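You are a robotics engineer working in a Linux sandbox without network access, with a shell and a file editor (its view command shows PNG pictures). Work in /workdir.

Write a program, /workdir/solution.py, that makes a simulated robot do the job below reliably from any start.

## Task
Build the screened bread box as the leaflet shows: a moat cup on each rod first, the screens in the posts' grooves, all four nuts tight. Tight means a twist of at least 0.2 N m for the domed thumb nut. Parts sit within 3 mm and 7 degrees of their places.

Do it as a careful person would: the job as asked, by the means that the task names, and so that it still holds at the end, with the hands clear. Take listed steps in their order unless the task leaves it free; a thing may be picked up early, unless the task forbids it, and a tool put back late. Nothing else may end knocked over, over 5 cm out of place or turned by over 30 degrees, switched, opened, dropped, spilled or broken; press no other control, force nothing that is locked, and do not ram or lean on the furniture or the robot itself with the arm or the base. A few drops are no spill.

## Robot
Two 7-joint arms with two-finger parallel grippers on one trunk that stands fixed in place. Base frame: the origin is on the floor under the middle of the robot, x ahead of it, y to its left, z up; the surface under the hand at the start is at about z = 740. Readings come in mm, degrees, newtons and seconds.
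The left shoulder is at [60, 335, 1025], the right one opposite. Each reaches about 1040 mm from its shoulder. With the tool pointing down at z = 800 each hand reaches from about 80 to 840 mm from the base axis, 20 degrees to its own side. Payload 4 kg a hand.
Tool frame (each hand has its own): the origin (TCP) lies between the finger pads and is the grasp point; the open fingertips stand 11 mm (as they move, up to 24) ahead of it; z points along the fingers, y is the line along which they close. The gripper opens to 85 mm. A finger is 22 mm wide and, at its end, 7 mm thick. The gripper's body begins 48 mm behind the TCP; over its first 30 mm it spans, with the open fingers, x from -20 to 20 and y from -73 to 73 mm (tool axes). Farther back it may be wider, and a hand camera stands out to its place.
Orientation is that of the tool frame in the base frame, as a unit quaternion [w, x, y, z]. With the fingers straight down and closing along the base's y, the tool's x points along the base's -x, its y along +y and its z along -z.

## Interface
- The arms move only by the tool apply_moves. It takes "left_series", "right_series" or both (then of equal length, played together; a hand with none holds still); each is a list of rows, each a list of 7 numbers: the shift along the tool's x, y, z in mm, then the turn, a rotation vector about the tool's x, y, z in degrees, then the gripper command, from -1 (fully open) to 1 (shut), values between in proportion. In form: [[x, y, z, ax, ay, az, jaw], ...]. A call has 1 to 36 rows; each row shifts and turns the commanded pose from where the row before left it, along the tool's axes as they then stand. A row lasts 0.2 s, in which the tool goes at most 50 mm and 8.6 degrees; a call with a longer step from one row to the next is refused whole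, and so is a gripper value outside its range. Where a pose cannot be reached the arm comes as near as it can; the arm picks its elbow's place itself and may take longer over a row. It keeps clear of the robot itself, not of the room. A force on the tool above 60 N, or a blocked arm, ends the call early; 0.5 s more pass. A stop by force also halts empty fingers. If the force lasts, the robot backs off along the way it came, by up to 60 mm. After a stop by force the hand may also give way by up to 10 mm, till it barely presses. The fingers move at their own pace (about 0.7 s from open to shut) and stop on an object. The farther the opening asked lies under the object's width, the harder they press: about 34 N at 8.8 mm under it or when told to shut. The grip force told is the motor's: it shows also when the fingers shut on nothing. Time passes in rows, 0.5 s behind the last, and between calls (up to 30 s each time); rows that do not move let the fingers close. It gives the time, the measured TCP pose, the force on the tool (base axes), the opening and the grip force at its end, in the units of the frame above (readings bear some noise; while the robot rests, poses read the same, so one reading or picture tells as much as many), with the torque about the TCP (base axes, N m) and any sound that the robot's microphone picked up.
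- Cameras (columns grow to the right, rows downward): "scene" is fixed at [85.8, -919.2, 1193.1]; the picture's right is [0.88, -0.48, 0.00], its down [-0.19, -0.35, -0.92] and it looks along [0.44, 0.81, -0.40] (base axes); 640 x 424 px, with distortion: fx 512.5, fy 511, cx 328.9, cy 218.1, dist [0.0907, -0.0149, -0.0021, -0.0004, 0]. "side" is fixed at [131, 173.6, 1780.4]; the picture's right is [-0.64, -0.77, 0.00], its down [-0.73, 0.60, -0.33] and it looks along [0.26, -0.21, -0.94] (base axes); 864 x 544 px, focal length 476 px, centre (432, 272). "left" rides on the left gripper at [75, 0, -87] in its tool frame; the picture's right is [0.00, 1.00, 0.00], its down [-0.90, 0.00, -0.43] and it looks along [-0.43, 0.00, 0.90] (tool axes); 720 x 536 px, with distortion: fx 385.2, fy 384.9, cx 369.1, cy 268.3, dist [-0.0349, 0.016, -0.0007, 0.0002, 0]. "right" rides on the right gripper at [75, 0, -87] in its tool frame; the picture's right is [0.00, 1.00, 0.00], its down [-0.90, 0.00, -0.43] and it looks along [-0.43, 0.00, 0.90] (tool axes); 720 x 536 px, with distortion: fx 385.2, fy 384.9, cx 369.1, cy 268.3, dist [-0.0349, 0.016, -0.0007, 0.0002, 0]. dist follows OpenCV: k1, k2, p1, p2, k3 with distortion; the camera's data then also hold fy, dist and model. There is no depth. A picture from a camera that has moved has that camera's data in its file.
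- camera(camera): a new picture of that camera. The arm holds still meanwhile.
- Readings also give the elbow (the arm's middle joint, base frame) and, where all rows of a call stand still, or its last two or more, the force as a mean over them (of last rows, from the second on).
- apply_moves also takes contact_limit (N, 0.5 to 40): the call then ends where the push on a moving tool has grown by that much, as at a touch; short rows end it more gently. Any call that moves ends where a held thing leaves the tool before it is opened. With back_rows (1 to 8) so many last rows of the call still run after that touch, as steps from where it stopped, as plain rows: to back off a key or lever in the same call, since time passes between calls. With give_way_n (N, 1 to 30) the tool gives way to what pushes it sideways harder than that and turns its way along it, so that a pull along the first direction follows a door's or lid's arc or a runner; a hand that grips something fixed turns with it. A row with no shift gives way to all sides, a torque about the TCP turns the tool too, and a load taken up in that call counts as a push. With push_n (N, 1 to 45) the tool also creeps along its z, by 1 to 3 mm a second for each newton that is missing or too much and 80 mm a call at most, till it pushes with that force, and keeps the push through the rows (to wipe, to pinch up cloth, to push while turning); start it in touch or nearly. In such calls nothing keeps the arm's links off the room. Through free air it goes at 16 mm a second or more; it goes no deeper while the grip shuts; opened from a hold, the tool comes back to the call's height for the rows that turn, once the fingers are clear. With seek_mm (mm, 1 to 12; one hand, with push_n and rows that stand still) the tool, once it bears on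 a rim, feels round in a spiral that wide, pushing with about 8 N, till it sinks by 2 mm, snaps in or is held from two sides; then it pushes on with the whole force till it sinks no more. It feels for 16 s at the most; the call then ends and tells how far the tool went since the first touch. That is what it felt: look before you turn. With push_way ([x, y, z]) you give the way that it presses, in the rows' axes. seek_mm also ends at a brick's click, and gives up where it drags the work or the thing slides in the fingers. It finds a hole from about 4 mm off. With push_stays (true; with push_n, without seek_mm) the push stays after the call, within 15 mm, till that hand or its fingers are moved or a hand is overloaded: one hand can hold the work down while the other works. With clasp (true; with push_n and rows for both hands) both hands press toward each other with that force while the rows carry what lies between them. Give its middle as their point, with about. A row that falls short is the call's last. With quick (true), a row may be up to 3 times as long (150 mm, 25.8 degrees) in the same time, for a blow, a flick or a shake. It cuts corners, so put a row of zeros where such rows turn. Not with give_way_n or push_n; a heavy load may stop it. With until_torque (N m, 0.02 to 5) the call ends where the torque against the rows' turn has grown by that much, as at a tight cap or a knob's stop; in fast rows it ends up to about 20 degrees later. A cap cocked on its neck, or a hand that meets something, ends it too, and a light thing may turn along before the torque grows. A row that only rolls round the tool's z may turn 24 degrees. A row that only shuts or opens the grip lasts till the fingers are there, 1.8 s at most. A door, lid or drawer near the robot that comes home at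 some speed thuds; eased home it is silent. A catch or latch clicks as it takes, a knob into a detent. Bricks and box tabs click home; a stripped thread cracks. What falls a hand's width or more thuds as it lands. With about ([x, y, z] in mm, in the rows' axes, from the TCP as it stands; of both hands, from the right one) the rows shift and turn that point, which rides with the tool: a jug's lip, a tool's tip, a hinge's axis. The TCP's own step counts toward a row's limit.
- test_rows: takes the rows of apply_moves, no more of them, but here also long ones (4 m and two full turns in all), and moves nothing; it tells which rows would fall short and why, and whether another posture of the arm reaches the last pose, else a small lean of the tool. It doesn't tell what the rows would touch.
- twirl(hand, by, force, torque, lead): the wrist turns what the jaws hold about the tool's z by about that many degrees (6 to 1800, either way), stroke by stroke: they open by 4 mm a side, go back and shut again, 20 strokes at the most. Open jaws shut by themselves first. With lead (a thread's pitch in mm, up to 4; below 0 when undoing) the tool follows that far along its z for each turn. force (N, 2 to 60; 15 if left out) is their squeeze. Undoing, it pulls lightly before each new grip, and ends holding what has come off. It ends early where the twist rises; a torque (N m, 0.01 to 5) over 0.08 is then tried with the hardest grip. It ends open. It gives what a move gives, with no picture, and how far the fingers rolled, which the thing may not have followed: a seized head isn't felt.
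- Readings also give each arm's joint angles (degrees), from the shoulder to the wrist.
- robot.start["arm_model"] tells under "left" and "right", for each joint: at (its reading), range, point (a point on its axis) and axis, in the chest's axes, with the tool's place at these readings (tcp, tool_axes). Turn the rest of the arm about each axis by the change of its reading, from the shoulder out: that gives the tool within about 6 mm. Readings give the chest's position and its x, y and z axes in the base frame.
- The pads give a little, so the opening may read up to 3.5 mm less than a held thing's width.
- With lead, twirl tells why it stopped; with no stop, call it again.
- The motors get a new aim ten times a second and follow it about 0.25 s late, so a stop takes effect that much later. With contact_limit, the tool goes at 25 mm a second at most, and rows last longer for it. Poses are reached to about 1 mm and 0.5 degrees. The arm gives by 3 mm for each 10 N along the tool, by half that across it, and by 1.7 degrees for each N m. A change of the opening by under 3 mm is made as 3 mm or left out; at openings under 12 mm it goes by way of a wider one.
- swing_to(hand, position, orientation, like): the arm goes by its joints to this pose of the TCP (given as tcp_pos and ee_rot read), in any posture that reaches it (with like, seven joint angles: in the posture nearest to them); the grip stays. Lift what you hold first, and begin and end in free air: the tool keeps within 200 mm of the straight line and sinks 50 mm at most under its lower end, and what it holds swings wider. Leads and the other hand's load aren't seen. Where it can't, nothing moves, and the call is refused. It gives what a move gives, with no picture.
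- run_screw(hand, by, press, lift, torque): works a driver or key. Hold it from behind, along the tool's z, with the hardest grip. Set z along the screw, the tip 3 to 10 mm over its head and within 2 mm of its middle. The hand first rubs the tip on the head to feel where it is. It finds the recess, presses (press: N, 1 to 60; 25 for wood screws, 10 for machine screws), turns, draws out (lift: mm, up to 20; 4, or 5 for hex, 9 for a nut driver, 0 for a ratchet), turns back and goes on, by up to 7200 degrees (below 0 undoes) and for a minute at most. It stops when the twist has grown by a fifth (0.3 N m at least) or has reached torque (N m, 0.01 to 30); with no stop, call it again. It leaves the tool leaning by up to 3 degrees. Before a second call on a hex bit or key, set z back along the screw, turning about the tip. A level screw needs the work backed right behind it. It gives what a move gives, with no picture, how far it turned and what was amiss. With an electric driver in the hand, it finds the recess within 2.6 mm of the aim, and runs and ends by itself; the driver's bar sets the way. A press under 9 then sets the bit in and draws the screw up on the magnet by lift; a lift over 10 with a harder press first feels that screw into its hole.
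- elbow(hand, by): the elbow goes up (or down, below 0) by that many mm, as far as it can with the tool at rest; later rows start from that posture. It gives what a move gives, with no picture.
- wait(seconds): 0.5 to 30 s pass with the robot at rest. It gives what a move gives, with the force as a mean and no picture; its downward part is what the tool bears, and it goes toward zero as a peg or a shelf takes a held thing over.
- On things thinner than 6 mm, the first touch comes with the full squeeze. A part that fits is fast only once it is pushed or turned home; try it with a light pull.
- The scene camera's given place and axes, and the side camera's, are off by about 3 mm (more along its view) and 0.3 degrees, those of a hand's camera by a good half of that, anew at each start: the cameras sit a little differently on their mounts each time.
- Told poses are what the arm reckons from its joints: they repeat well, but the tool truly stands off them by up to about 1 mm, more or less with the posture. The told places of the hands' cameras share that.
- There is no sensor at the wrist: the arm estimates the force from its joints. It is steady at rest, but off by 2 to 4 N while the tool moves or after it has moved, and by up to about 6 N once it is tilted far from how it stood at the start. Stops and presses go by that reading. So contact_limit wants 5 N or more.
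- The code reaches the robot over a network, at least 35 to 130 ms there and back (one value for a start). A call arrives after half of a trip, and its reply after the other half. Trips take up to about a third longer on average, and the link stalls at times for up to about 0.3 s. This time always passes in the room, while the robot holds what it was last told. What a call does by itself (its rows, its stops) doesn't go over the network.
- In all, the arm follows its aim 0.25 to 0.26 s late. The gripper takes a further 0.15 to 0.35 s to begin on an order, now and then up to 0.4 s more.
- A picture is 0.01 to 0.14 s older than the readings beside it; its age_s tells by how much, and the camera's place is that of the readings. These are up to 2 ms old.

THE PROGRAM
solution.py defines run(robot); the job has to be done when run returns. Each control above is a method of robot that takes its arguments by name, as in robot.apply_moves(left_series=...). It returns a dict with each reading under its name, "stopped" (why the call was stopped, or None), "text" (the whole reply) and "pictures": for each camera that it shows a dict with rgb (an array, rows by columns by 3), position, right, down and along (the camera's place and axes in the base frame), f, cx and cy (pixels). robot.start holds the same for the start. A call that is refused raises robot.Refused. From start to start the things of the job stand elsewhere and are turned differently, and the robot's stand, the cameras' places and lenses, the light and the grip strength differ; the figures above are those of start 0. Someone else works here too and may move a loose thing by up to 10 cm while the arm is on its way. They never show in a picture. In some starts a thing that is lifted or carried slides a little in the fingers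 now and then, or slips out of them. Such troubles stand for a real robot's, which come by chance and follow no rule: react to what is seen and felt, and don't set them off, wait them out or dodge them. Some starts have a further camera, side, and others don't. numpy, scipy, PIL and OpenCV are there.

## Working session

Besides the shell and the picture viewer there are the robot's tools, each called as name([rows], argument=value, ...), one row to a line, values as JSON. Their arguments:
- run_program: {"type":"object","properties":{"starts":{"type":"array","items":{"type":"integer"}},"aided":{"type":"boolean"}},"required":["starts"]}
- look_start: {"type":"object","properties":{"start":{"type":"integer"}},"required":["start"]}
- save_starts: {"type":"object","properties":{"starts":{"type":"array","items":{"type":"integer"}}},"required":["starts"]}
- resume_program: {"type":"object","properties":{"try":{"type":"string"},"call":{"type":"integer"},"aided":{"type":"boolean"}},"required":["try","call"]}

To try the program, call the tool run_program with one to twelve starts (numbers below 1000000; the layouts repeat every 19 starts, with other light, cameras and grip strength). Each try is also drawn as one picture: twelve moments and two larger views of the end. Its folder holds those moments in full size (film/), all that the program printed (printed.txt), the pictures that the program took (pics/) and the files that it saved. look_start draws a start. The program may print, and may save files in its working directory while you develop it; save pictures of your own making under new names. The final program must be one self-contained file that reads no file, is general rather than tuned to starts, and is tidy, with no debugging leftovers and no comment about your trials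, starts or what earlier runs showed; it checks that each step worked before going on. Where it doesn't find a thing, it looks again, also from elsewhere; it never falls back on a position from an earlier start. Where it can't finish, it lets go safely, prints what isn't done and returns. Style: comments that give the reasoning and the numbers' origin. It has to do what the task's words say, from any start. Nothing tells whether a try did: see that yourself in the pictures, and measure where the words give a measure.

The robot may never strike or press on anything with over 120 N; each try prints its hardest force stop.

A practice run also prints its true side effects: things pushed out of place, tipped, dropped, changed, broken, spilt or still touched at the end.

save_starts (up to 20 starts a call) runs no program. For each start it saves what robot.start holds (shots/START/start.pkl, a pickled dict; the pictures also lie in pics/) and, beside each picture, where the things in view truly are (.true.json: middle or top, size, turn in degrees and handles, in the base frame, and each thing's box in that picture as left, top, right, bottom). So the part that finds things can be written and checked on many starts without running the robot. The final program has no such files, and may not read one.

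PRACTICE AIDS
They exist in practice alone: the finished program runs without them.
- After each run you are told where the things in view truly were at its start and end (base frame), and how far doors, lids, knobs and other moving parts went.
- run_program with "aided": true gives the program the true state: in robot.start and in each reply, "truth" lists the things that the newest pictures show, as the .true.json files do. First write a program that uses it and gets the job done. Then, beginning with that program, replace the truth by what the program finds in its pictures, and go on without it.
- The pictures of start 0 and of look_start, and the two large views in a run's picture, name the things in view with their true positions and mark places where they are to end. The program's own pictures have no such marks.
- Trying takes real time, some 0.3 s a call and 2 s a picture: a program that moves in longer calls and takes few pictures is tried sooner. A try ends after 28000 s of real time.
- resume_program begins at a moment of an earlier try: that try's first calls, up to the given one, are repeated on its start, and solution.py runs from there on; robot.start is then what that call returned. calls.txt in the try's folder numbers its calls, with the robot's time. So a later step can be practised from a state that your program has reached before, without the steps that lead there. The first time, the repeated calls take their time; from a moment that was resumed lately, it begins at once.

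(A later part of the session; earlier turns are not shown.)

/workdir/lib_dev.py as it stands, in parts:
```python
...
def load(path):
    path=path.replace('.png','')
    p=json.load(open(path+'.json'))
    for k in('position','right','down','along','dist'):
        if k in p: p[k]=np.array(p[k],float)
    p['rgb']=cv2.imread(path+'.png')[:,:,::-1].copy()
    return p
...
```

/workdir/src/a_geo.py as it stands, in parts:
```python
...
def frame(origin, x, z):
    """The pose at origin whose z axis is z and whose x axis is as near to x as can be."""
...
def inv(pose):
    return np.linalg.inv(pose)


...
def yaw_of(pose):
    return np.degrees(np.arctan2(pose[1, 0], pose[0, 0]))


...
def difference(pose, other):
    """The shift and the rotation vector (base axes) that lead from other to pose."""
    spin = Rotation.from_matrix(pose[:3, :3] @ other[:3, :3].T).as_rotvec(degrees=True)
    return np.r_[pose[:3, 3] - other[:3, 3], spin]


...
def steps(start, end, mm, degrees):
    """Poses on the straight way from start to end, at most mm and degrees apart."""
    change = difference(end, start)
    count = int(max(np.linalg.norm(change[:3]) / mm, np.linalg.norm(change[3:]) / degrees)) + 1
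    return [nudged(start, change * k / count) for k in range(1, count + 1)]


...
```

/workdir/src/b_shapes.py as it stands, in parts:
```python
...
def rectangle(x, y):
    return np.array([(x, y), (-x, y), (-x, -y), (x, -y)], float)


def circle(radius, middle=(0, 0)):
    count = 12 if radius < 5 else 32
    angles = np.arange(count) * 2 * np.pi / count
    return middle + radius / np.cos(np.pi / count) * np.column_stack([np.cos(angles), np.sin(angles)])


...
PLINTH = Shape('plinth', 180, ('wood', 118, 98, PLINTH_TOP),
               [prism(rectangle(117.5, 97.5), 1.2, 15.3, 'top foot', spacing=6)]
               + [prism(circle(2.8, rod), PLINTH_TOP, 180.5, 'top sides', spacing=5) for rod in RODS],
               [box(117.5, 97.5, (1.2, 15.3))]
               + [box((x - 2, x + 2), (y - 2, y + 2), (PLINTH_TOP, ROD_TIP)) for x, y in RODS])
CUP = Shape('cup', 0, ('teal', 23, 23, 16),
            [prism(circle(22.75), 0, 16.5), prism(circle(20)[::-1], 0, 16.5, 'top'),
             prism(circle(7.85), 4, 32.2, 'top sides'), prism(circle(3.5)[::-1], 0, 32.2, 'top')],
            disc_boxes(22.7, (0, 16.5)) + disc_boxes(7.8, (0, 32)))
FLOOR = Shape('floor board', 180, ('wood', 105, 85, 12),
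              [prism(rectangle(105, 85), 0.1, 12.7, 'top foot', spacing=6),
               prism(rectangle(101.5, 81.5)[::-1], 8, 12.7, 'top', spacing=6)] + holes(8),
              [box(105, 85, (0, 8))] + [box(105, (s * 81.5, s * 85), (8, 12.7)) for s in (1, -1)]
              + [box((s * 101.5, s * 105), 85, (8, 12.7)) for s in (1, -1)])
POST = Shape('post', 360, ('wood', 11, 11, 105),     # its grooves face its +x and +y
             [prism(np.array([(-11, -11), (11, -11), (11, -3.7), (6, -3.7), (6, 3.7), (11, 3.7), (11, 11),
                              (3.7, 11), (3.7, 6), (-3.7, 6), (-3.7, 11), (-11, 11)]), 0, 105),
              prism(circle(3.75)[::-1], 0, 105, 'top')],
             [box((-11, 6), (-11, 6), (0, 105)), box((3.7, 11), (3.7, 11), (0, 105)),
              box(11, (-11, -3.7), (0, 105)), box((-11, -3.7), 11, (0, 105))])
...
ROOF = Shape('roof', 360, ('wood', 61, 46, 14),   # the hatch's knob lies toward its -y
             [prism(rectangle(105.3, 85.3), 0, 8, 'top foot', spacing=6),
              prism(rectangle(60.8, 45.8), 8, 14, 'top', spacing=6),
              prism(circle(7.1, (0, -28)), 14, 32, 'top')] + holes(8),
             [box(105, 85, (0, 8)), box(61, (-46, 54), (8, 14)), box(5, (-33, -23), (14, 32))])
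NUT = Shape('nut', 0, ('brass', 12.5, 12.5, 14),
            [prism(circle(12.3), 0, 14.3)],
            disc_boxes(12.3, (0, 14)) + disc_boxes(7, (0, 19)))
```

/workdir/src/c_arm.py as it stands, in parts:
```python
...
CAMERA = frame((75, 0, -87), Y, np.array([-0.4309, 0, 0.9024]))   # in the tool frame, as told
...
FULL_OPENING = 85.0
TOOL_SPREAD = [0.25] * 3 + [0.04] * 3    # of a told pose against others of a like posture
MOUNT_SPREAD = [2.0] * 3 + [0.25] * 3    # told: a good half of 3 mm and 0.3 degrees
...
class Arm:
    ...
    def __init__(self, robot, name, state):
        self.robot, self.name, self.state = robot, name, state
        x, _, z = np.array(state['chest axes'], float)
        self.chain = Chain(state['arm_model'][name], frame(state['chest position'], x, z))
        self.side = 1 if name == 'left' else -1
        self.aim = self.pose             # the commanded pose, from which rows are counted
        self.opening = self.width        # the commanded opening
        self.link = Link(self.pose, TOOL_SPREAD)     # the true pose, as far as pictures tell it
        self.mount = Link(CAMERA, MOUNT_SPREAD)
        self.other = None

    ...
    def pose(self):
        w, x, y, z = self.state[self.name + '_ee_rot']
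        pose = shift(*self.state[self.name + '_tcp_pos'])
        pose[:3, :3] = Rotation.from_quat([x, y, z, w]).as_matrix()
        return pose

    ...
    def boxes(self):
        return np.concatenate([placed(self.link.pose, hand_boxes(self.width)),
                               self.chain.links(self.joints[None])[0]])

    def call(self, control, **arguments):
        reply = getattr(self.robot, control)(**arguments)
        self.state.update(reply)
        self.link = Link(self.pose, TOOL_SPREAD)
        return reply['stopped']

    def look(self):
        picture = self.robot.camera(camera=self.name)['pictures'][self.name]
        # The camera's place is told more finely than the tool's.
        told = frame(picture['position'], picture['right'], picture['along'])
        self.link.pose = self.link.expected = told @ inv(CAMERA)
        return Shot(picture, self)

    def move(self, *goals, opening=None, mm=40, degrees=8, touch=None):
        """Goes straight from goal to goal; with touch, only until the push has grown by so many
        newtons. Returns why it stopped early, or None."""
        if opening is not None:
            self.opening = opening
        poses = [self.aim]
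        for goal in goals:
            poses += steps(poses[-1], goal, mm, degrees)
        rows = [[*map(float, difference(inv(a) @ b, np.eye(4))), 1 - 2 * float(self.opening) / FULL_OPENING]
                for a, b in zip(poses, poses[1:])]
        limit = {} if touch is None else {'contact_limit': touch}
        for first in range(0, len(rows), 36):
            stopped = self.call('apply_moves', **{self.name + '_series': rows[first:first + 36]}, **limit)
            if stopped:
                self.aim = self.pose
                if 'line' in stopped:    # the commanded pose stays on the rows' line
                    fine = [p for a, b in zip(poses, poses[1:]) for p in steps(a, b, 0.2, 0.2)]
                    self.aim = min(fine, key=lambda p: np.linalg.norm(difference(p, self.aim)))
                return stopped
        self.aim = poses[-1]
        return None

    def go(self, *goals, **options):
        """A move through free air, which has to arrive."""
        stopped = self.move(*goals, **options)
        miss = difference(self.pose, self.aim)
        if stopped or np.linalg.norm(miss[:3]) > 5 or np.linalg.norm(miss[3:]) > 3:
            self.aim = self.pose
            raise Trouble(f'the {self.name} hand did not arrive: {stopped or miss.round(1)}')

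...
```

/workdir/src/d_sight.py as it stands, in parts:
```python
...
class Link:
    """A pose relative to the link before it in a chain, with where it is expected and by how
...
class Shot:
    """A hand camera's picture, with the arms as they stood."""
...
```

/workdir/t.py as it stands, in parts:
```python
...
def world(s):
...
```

```bash
cd /workdir; cat > maps.py <<'E'
from t import *
L=list(map(int,sys.argv[1:])); sc=0.42; W,H=int(1250*sc),int(750*sc)
ims=[]
for s in L:
    arms,T,pl,fixed=world(s); im=np.full((H,W,3),255,np.uint8)
    P=lambda p:(int((600-p[1])*sc),int((850-p[0])*sc))
    def rect(b,c):
        q=[b[0]+i*b[1]*b[4,0]+j*b[2]*b[4,1] for i,j in((1,1),(1,-1),(-1,-1),(-1,1))]
        cv2.polylines(im,[np.array([P(v) for v in q])],True,c,1,cv2.LINE_AA)
    for b in fixed[2:4]: rect(b,(150,150,150))
    for t in T:
        c={PLINTH:(0,0,0),FLOOR:(0,80,160),ROOF:(0,140,0),CUP:(200,150,0),POST:(0,0,200),NUT:(0,180,220)}.get(t.shape,(200,0,200))
        for b in t.boxes(): rect(b,c)
    for y in(335,-335): cv2.circle(im,P((100,y)),5,(0,0,0),-1)
    cv2.putText(im,f'{s}: {pl.pose[0,3]:.0f},{pl.pose[1,3]:.0f},{yaw_of(pl.pose):.0f}',(5,18),0,.6,(0,0,0),1); cv2.rectangle(im,(0,0),(W-1,H-1),(0,0,0)); ims.append(im)
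while len(ims)%3: ims.append(ims[0]*0)
cv2.imwrite('v1.png',np.vstack([np.hstack(ims[i:i+3]) for i in range(0,len(ims),3)]))
E
python maps.py 0 4 7 10 12 14 15 16 18 2 3 9
```

```text
(no output)
```

View /workdir/v1.png

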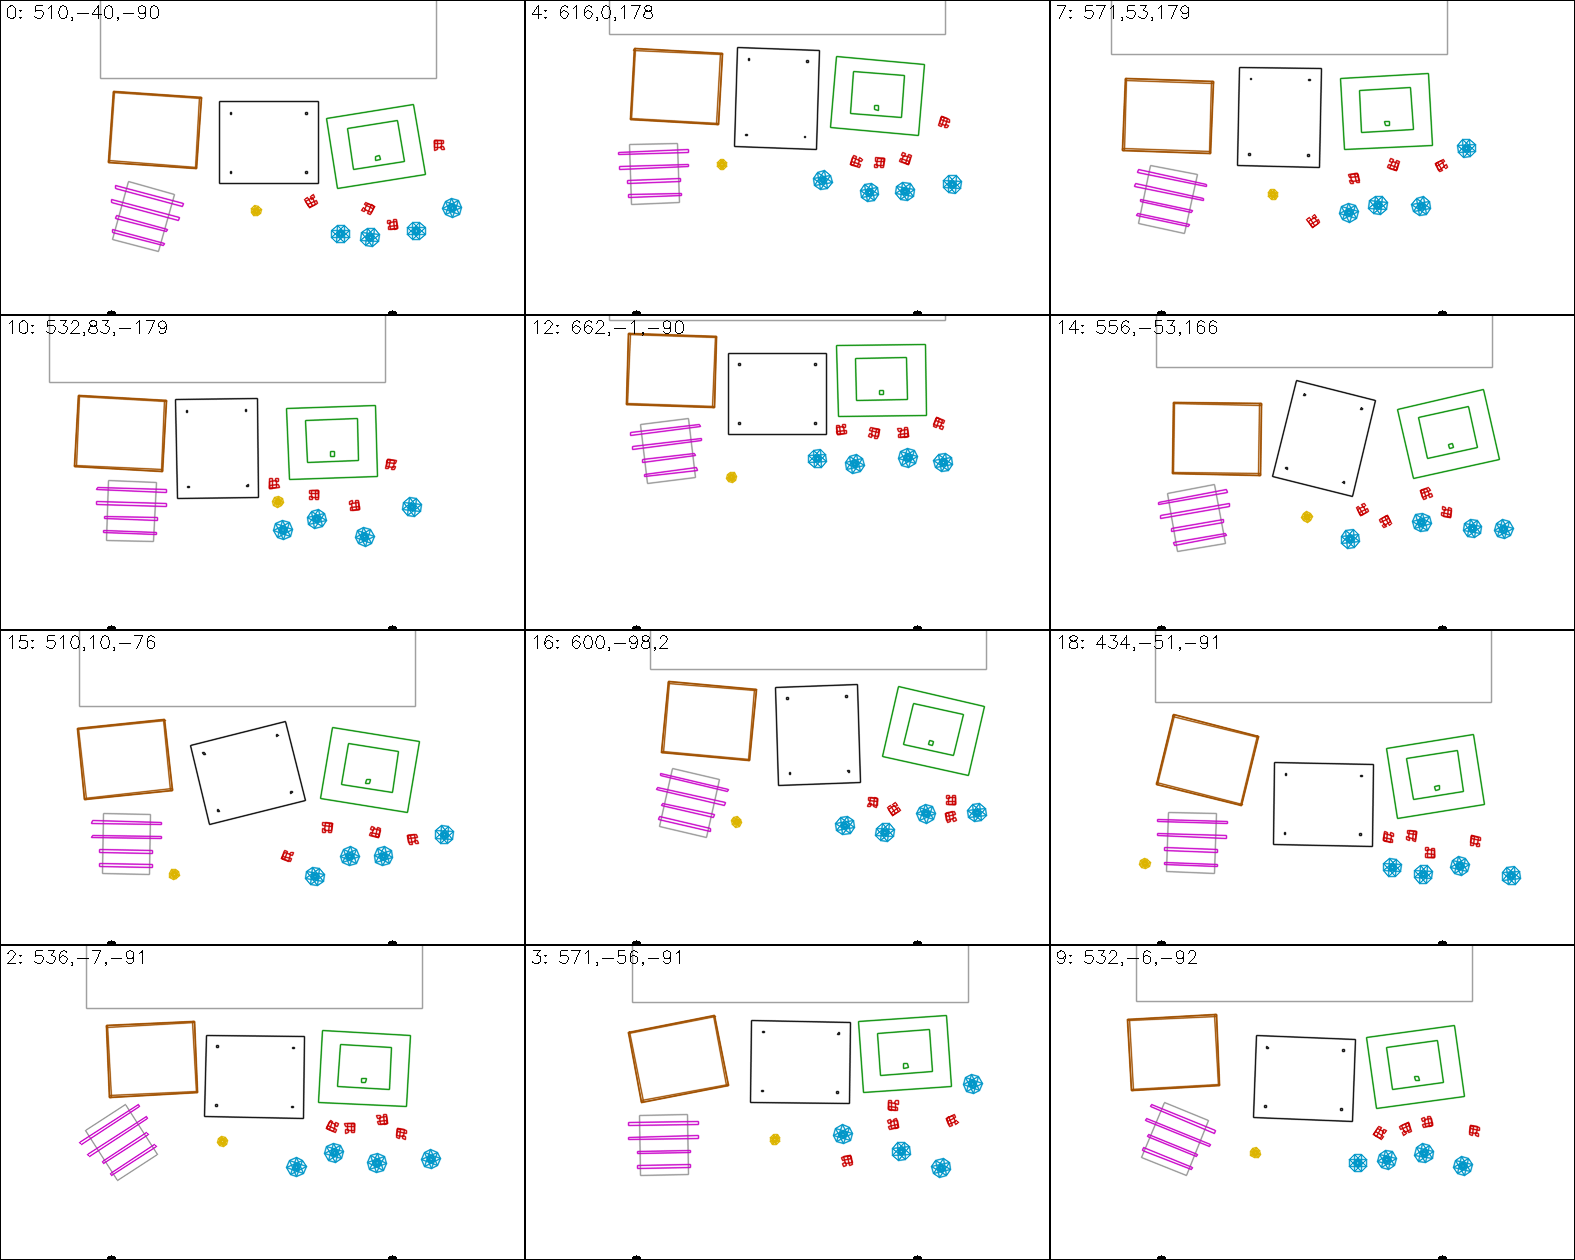

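```bash
cd /workdir; cat exp/nut.py; cat exp/post.py | head -50; python - <<'E'
import pickle
L=pickle.load(open('runs/017_start0/log.pkl','rb'))
for n,k,r in L:
    if n in('twirl',) or r.get('stopped'): print(n,{a:b for a,b in k.items() if 'series' not in a},r['text'][:900],'\n')
E
```

```text
def run(robot):
    b=Bot(robot); h='left'; c=np.array([348,-10,740.]); rod=np.array([440,50,921.])
    b.go('right',[400,-450,1080])
    R=down(180,0); p=up(c,765); q=up(rod,946)
    b.go(h,up(b.cmd[h][0],1080))
    ready(b,h,[(up(p,1080),R),(p,R),(up(p,1000),R),(q,R)])
    b.go(h,p+60*Z,w=42); robot.camera(camera=h); b.go(h,p,step=5,contact_limit=8); robot.camera(camera=h)
    b.go(h,w=0); near(robot.camera(camera=h),'nut',c)
    b.go(h,up(p,1000)); b.go(h,up(q,1000)); b.go(h,q+8*Z,step=10)
    R2=down(-270,40); ready(b,'right',[(np.array([440,-70,960])-R2@CAM,R2)][:0]+[(np.array([400,-230,1100]),R2)]); b.go('right',np.array([440,-130,985])-R2@CAM+[-50,0,0],R2)
    def show():
        near(robot.camera(camera='right'),'nut',rod)
    show(); robot.camera(camera=h)
    b.go(h,q-16*Z,step=2,contact_limit=6); show()
    for k in range(4):
        r=b.last=robot.twirl(hand=h,by=360,force=15,torque=0.3,lead=1.0)
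        print({k:v for k,v in r.items() if not k.startswith(('right','chest')) and k not in('text','truth','pictures','left_elbow','left_mean force')})
        show()
def post(b,c,psi,k,t,rod,psi1,off=(0,0)):
    h='right'; robot=b.r; c=np.array(c,float); rod=np.array(rod,float)
    R=down(psi1+90*k,t); y1=psi1+90*k; y0=psi+90*k
    y0=(y0+320)%360-320; y1=(y1+320)%360-320
    R=down(y0,t); S=down(y1,t); p=up(c,837); q=up(rod,894)+[*off,0]
    mid=[(up(p+(q-p)*f,1040),down(y0+(y1-y0)*f,t)) for f in(.33,.66,1)]
    b.go(h,up(b.cmd[h][0],1080))
    ready(b,h,[(up(p,1080),R),(p,R),(up(p,1040),R)]+mid+[(q,S)])
    b.go(h,p+60*Z,w=36); robot.camera(camera=h); b.go(h,p,step=5,contact_limit=8)
    b.go(h,w=0);near(robot.camera(camera=h),'post',c)
    b.go(h,up(p,1040))
    for m in mid: b.go(h,*m)
    t_=near(robot.camera(camera=h),'post',rod)
    b.go(h,q+132*Z,step=10)
    for k in range(5):
        r=b.go(h,q-8*Z,step=4,contact_limit=6)
        near(robot.camera(camera=h),'post',rod)
        if b.pose(h)[0][2]<q[2]+2.5: break
        seek(b,h,mm=3); q[:2]=b.pose(h)[0][:2]; near(robot.camera(camera=h),'post',rod)
    b.go(h,w=36)
    b.go(h,up(q,980)); r=robot.camera(camera=h); near(r,'post',rod); near(r,'plinth',rod)
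def run(robot):
    b=Bot(robot); b.quiet=True
    b.go('left',[400,450,1080])
    post(b,[504,-446],-178,-2,30,[581,49.5],180)
    post(b,[371,-141],-62,-1,0,[581.5,-130.5],90,(0,2.8))
    post(b,[315,-335],7,-1,0,[441.5,-131.5],0,(2.8,0))
    post(b,[354,-276],65,2,0,[441,48.5],270)
apply_moves {'contact_limit': 6} clock: 44.9
left_tcp_pos: [440.2, 50.2, 940.1]
left_ee_rot: [0.001, 1.0, -0.002, -0.002]
left_force: [0.7, -1.2, 2.1]
left_ft_torque: [0.19, 0.18, 0.27]
left_width: 25.9
left_grasp_force: 33.7
left_joint angles: [5.3, 37.6, -51.8, 89.2, 30.8, 68.6, -62.6]
left_elbow: [312.1, 315.1, 1360.9]
right_tcp_pos: [389.3, -16.8, 966.4]
right_ee_rot: [0.243, -0.664, 0.664, 0.243]
right_force: [-0.7, -1.0, -0.2]
right_ft_torque: [0.0, -0.17, -0.09]
right_width: 85.1
right_grasp_force: 0.0
right_joint angles: [-30.3, 40.1, -75.2, 116.1, 11.4, 27.3, -131.1]
right_elbow: [285.2, -473.1, 1350.8]
left joints allow a turn about the tool's z of: [270.0, -190.0]
chest position: [0.1, 0.1, 1024.8]
chest axes: [[1.0, 0.0, 0.0], [0.0, 1.0, 0.0], [0.0, 0.0, 1.0]]
stopped in row 10 (left hand): the force on the tool changed by as much as was asked; the commanded pose now lies on the row's line, as far along as t 

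twirl {'hand': 'left', 'by': 360, 'force': 15, 'torque': 0.3, 'lead': 1.0} clock: 67.6
left_tcp_pos: [440.0, 50.7, 939.3]
left_ee_rot: [0.003, 0.002, 1.0, 0.0]
left_force: [0.0, -1.3, 0.9]
left_mean force: [-0.07, -1.18, 0.76]
left_ft_torque: [0.09, 0.08, 0.05]
left_width: 38.9
left_grasp_force: 0.2
left_joint angles: [-0.8, 45.1, -68.1, 89.6, 43.3, 74.9, 107.0]
left_elbow: [354.1, 343.0, 1326.1]
right_tcp_pos: [389.3, -16.8, 966.4]
right_ee_rot: [0.243, -0.664, 0.664, 0.243]
right_force: [-0.7, -2.0, 0.7]
right_mean force: [-0.88, -1.79, 0.79]
right_ft_torque: [-0.07, -0.09, -0.14]
right_width: 85.1
right_grasp_force: 0.1
right_joint angles: [-30.3, 40.1, -75.2, 116.1, 11.4, 27.3, -131.0]
right_elbow: [284.1, -473.1, 1351.2]
chest position: [0.1, 0.1, 1024.8]
chest axes: [[1.0, 0.0, 0.0], [0.0, 1.0, 0.0], [0.0, 0.0, 1.0]]
fingers rolled: 360.0
strokes: 3 

twirl {'hand': 'left', 'by': 360, 'force': 15, 'torque': 0.3, 'lead': 1.0} clock: 100.0
left_tcp_pos: [439.8, 51.3, 939.1]
left_ee_rot: [0.003, -0.002, 1.0, -0.003]
left_force: [-0.1, -1.5, -0.2]
left_mean force: [-0.33, -1.45, -0.32]
left_ft_torque: [0.21, 0.0, 0.07]
left_width: 38.9
left_grasp_force: 0.0
left_joint angles: [3.2, 38.7, -55.5, 90.0, 33.5, 68.8, 114.8]
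left_elbow: [319.2, 322.9, 1357.0]
right_tcp_pos: [389.3, -16.8, 966.4]
right_ee_rot: [0.243, -0.664, 0.664, 0.243]
right_force: [-1.0, 1.2, 1.0]
right_mean force: [-1.31, 1.09, 0.79]
right_ft_torque: [-0.4, -0.03, -0.08]
right_width: 85.1
right_grasp_force: 0.0
right_joint angles: [-30.3, 40.0, -75.2, 116.1, 11.4, 27.3, -131.0]
right_elbow: [284.1, -473.1, 1351.2]
chest position: [0.1, 0.1, 1024.8]
chest axes: [[1.0, 0.0, 0.0], [0.0, 1.0, 0.0], [0.0, 0.0, 1.0]]
fingers rolled: 360.0
strokes: 3 

twirl {'hand': 'left', 'by': 360, 'force': 15, 'torque': 0.3, 'lead': 1.0} clock: 132.4
left_tcp_pos: [439.7, 52.2, 938.0]
left_ee_rot: [0.002, 0.002, 1.0, -0.006]
left_force: [0.7, -1.7, 0.9]
left_mean force: [0.5, -1.81, 0.92]
left_ft_torque: [0.27, 0.15, 0.03]
left_width: 38.9
left_grasp_force: 0.1
left_joint angles: [5.2, 36.5, -50.4, 90.4, 29.6, 66.6, 118.5]
left_elbow: [306.0, 315.2, 1365.9]
right_tcp_pos: [389.3, -16.8, 966.3]
right_ee_rot: [0.243, -0.664, 0.664, 0.243]
right_force: [-0.9, -0.8, 0.6]
right_mean force: [-0.78, -0.69, 0.6]
right_ft_torque: [-0.13, -0.08, -0.1]
right_width: 85.1
right_grasp_force: 0.1
right_joint angles: [-30.3, 40.0, -75.1, 116.1, 11.3, 27.3, -130.9]
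right_elbow: [284.1, -473.1, 1351.2]
chest position: [0.1, 0.1, 1024.8]
chest axes: [[1.0, 0.0, 0.0], [0.0, 1.0, 0.0], [0.0, 0.0, 1.0]]
fingers rolled: 360.0
strokes: 3 

twirl {'hand': 'left', 'by': 360, 'force': 15, 'torque': 0.3, 'lead': 1.0} clock: 165.4
left_tcp_pos: [439.4, 52.8, 936.9]
left_ee_rot: [0.0, 0.004, 1.0, -0.009]
left_force: [0.3, -1.2, -0.9]
left_mean force: [0.16, -1.27, -0.89]
left_ft_torque: [0.1, 0.1, 0.11]
left_width: 38.9
left_grasp_force: 0.1
left_joint angles: [4.0, 37.2, -52.2, 90.7, 30.7, 66.7, 117.9]
left_elbow: [311.0, 320.0, 1362.9]
right_tcp_pos: [389.4, -16.8, 966.4]
right_ee_rot: [0.243, -0.664, 0.664, 0.243]
right_force: [-1.5, 0.0, 1.5]
right_mean force: [-1.33, -0.1, 1.33]
right_ft_torque: [-0.36, -0.2, -0.13]
right_width: 85.1
right_grasp_force: 0.0
right_joint angles: [-30.3, 40.0, -75.1, 116.1, 11.2, 27.3, -130.8]
right_elbow: [284.1, -473.1, 1351.2]
chest position: [0.1, 0.1, 1024.8]
chest axes: [[1.0, 0.0, 0.0], [0.0, 1.0, 0.0], [0.0, 0.0, 1.0]]
fingers rolled: 360.0
strokes: 3 
```

```bash
cd /workdir; python - <<'E'
s=open('src/c_arm.py').read()
s=s.replace("TOOL_SPREAD = [0.25] * 3 + [0.04] * 3    # of a told pose against others of a like posture",
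"TOOL_SPREAD = [0.6] * 3 + [0.08] * 3     # told: poses are off by up to about 1 mm")
s=s.replace("""        self.link = Link(self.pose, TOOL_SPREAD)     # the true pose, as far as pictures tell it
""","""        self.link = self.last_seen = Link(self.pose, TOOL_SPREAD)   # the true pose, as pictures tell it
""")
s=s.replace("""        reply = getattr(self.robot, control)(**arguments)
        self.state.update(reply)
        self.link = Link(self.pose, TOOL_SPREAD)
""","""        before, reply = self.pose, getattr(self.robot, control)(**arguments)
        self.state.update(reply)
        self.link = Link(self.link.pose @ inv(before) @ self.pose, TOOL_SPREAD)
""")
s=s.replace("""        told = frame(picture['position'], picture['right'], picture['along'])
        self.link.pose = self.link.expected = told @ inv(CAMERA)
        return Shot(picture, self)
""","""        told, last = frame(picture['position'], picture['right'], picture['along']) @ inv(CAMERA), self.last_seen
        self.link = self.last_seen = Link(told, TOOL_SPREAD)
        if np.linalg.norm(difference(told, last.expected)) < 40:     # near by, it is off by the same
            self.link.pose = last.pose @ inv(last.expected) @ told
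        return Shot(picture, self)

    def aim_for(self, pose):
        \"\"\"What to command so that the tool truly comes to a pose near by.\"\"\"
        return self.aim @ inv(self.link.pose) @ pose
""")
old=s[s.index("    def move(self"):s.index("    def go(self")]
new='''    def move(self, *goals, opening=None, mm=40, degrees=8, **limits):
        """Goes straight from goal to goal. Returns why it stopped early, or None."""
        if opening is not None:
            self.opening = opening
        poses = [self.aim]
        for goal in goals:
            poses += steps(poses[-1], goal, mm, degrees)
        rows = [[*map(float, difference(inv(a) @ b, np.eye(4))), 1 - 2 * float(self.opening) / FULL_OPENING]
                for a, b in zip(poses, poses[1:])]
        for first in range(0, len(rows), 36):
            stopped = self.call('apply_moves', **{self.name + '_series': rows[first:first + 36]}, **limits)
            if stopped:
                self.aim = self.pose
                if 'line' in stopped:    # the commanded pose stays on the rows' line
                    fine = [p for a, b in zip(poses, poses[1:]) for p in steps(a, b, 0.2, 0.2)]
                    self.aim = min(fine, key=lambda p: np.linalg.norm(difference(p, self.aim)))
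                return stopped
        self.aim = poses[-1]
        return None

'''
s=s.replace(old,new)
open('src/c_arm.py','w').write(s)
E
python - <<'E'
import pickle,glob
seen=set()
for f in glob.glob('/workdir/runs/*/log.pkl'):
  for n,k,r in pickle.load(open(f,'rb')):
    t=r.get('stopped') or r.get('refused')
    if t:
        import re
        key=re.sub(r'[\d.]+','#',t)
        if key not in seen: seen.add(key); print(n,'|',t,'\n')
E
grep -n "def seek" -A10 /workdir/base.py /workdir/exp/*.py | head -30
```

```text
apply_moves | stopped in row 7 (right hand): the force on the tool changed by as much as was asked; the commanded pose now lies on the row's line, as far along as the tool got 

apply_moves | stopped in row 3 (right hand): it sank and bears again, or is held from two sides; the commanded pose is now the measured one 

apply_moves | stopped in row 10 (left hand): the force on the tool changed by as much as was asked; the commanded pose now lies on the row's line, as far along as the tool got 

swing_to | it found no way there; nothing moved 

apply_moves | stopped in row 3 (left hand): it sank and bears again, or is held from two sides; the commanded pose is now the measured one 
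```

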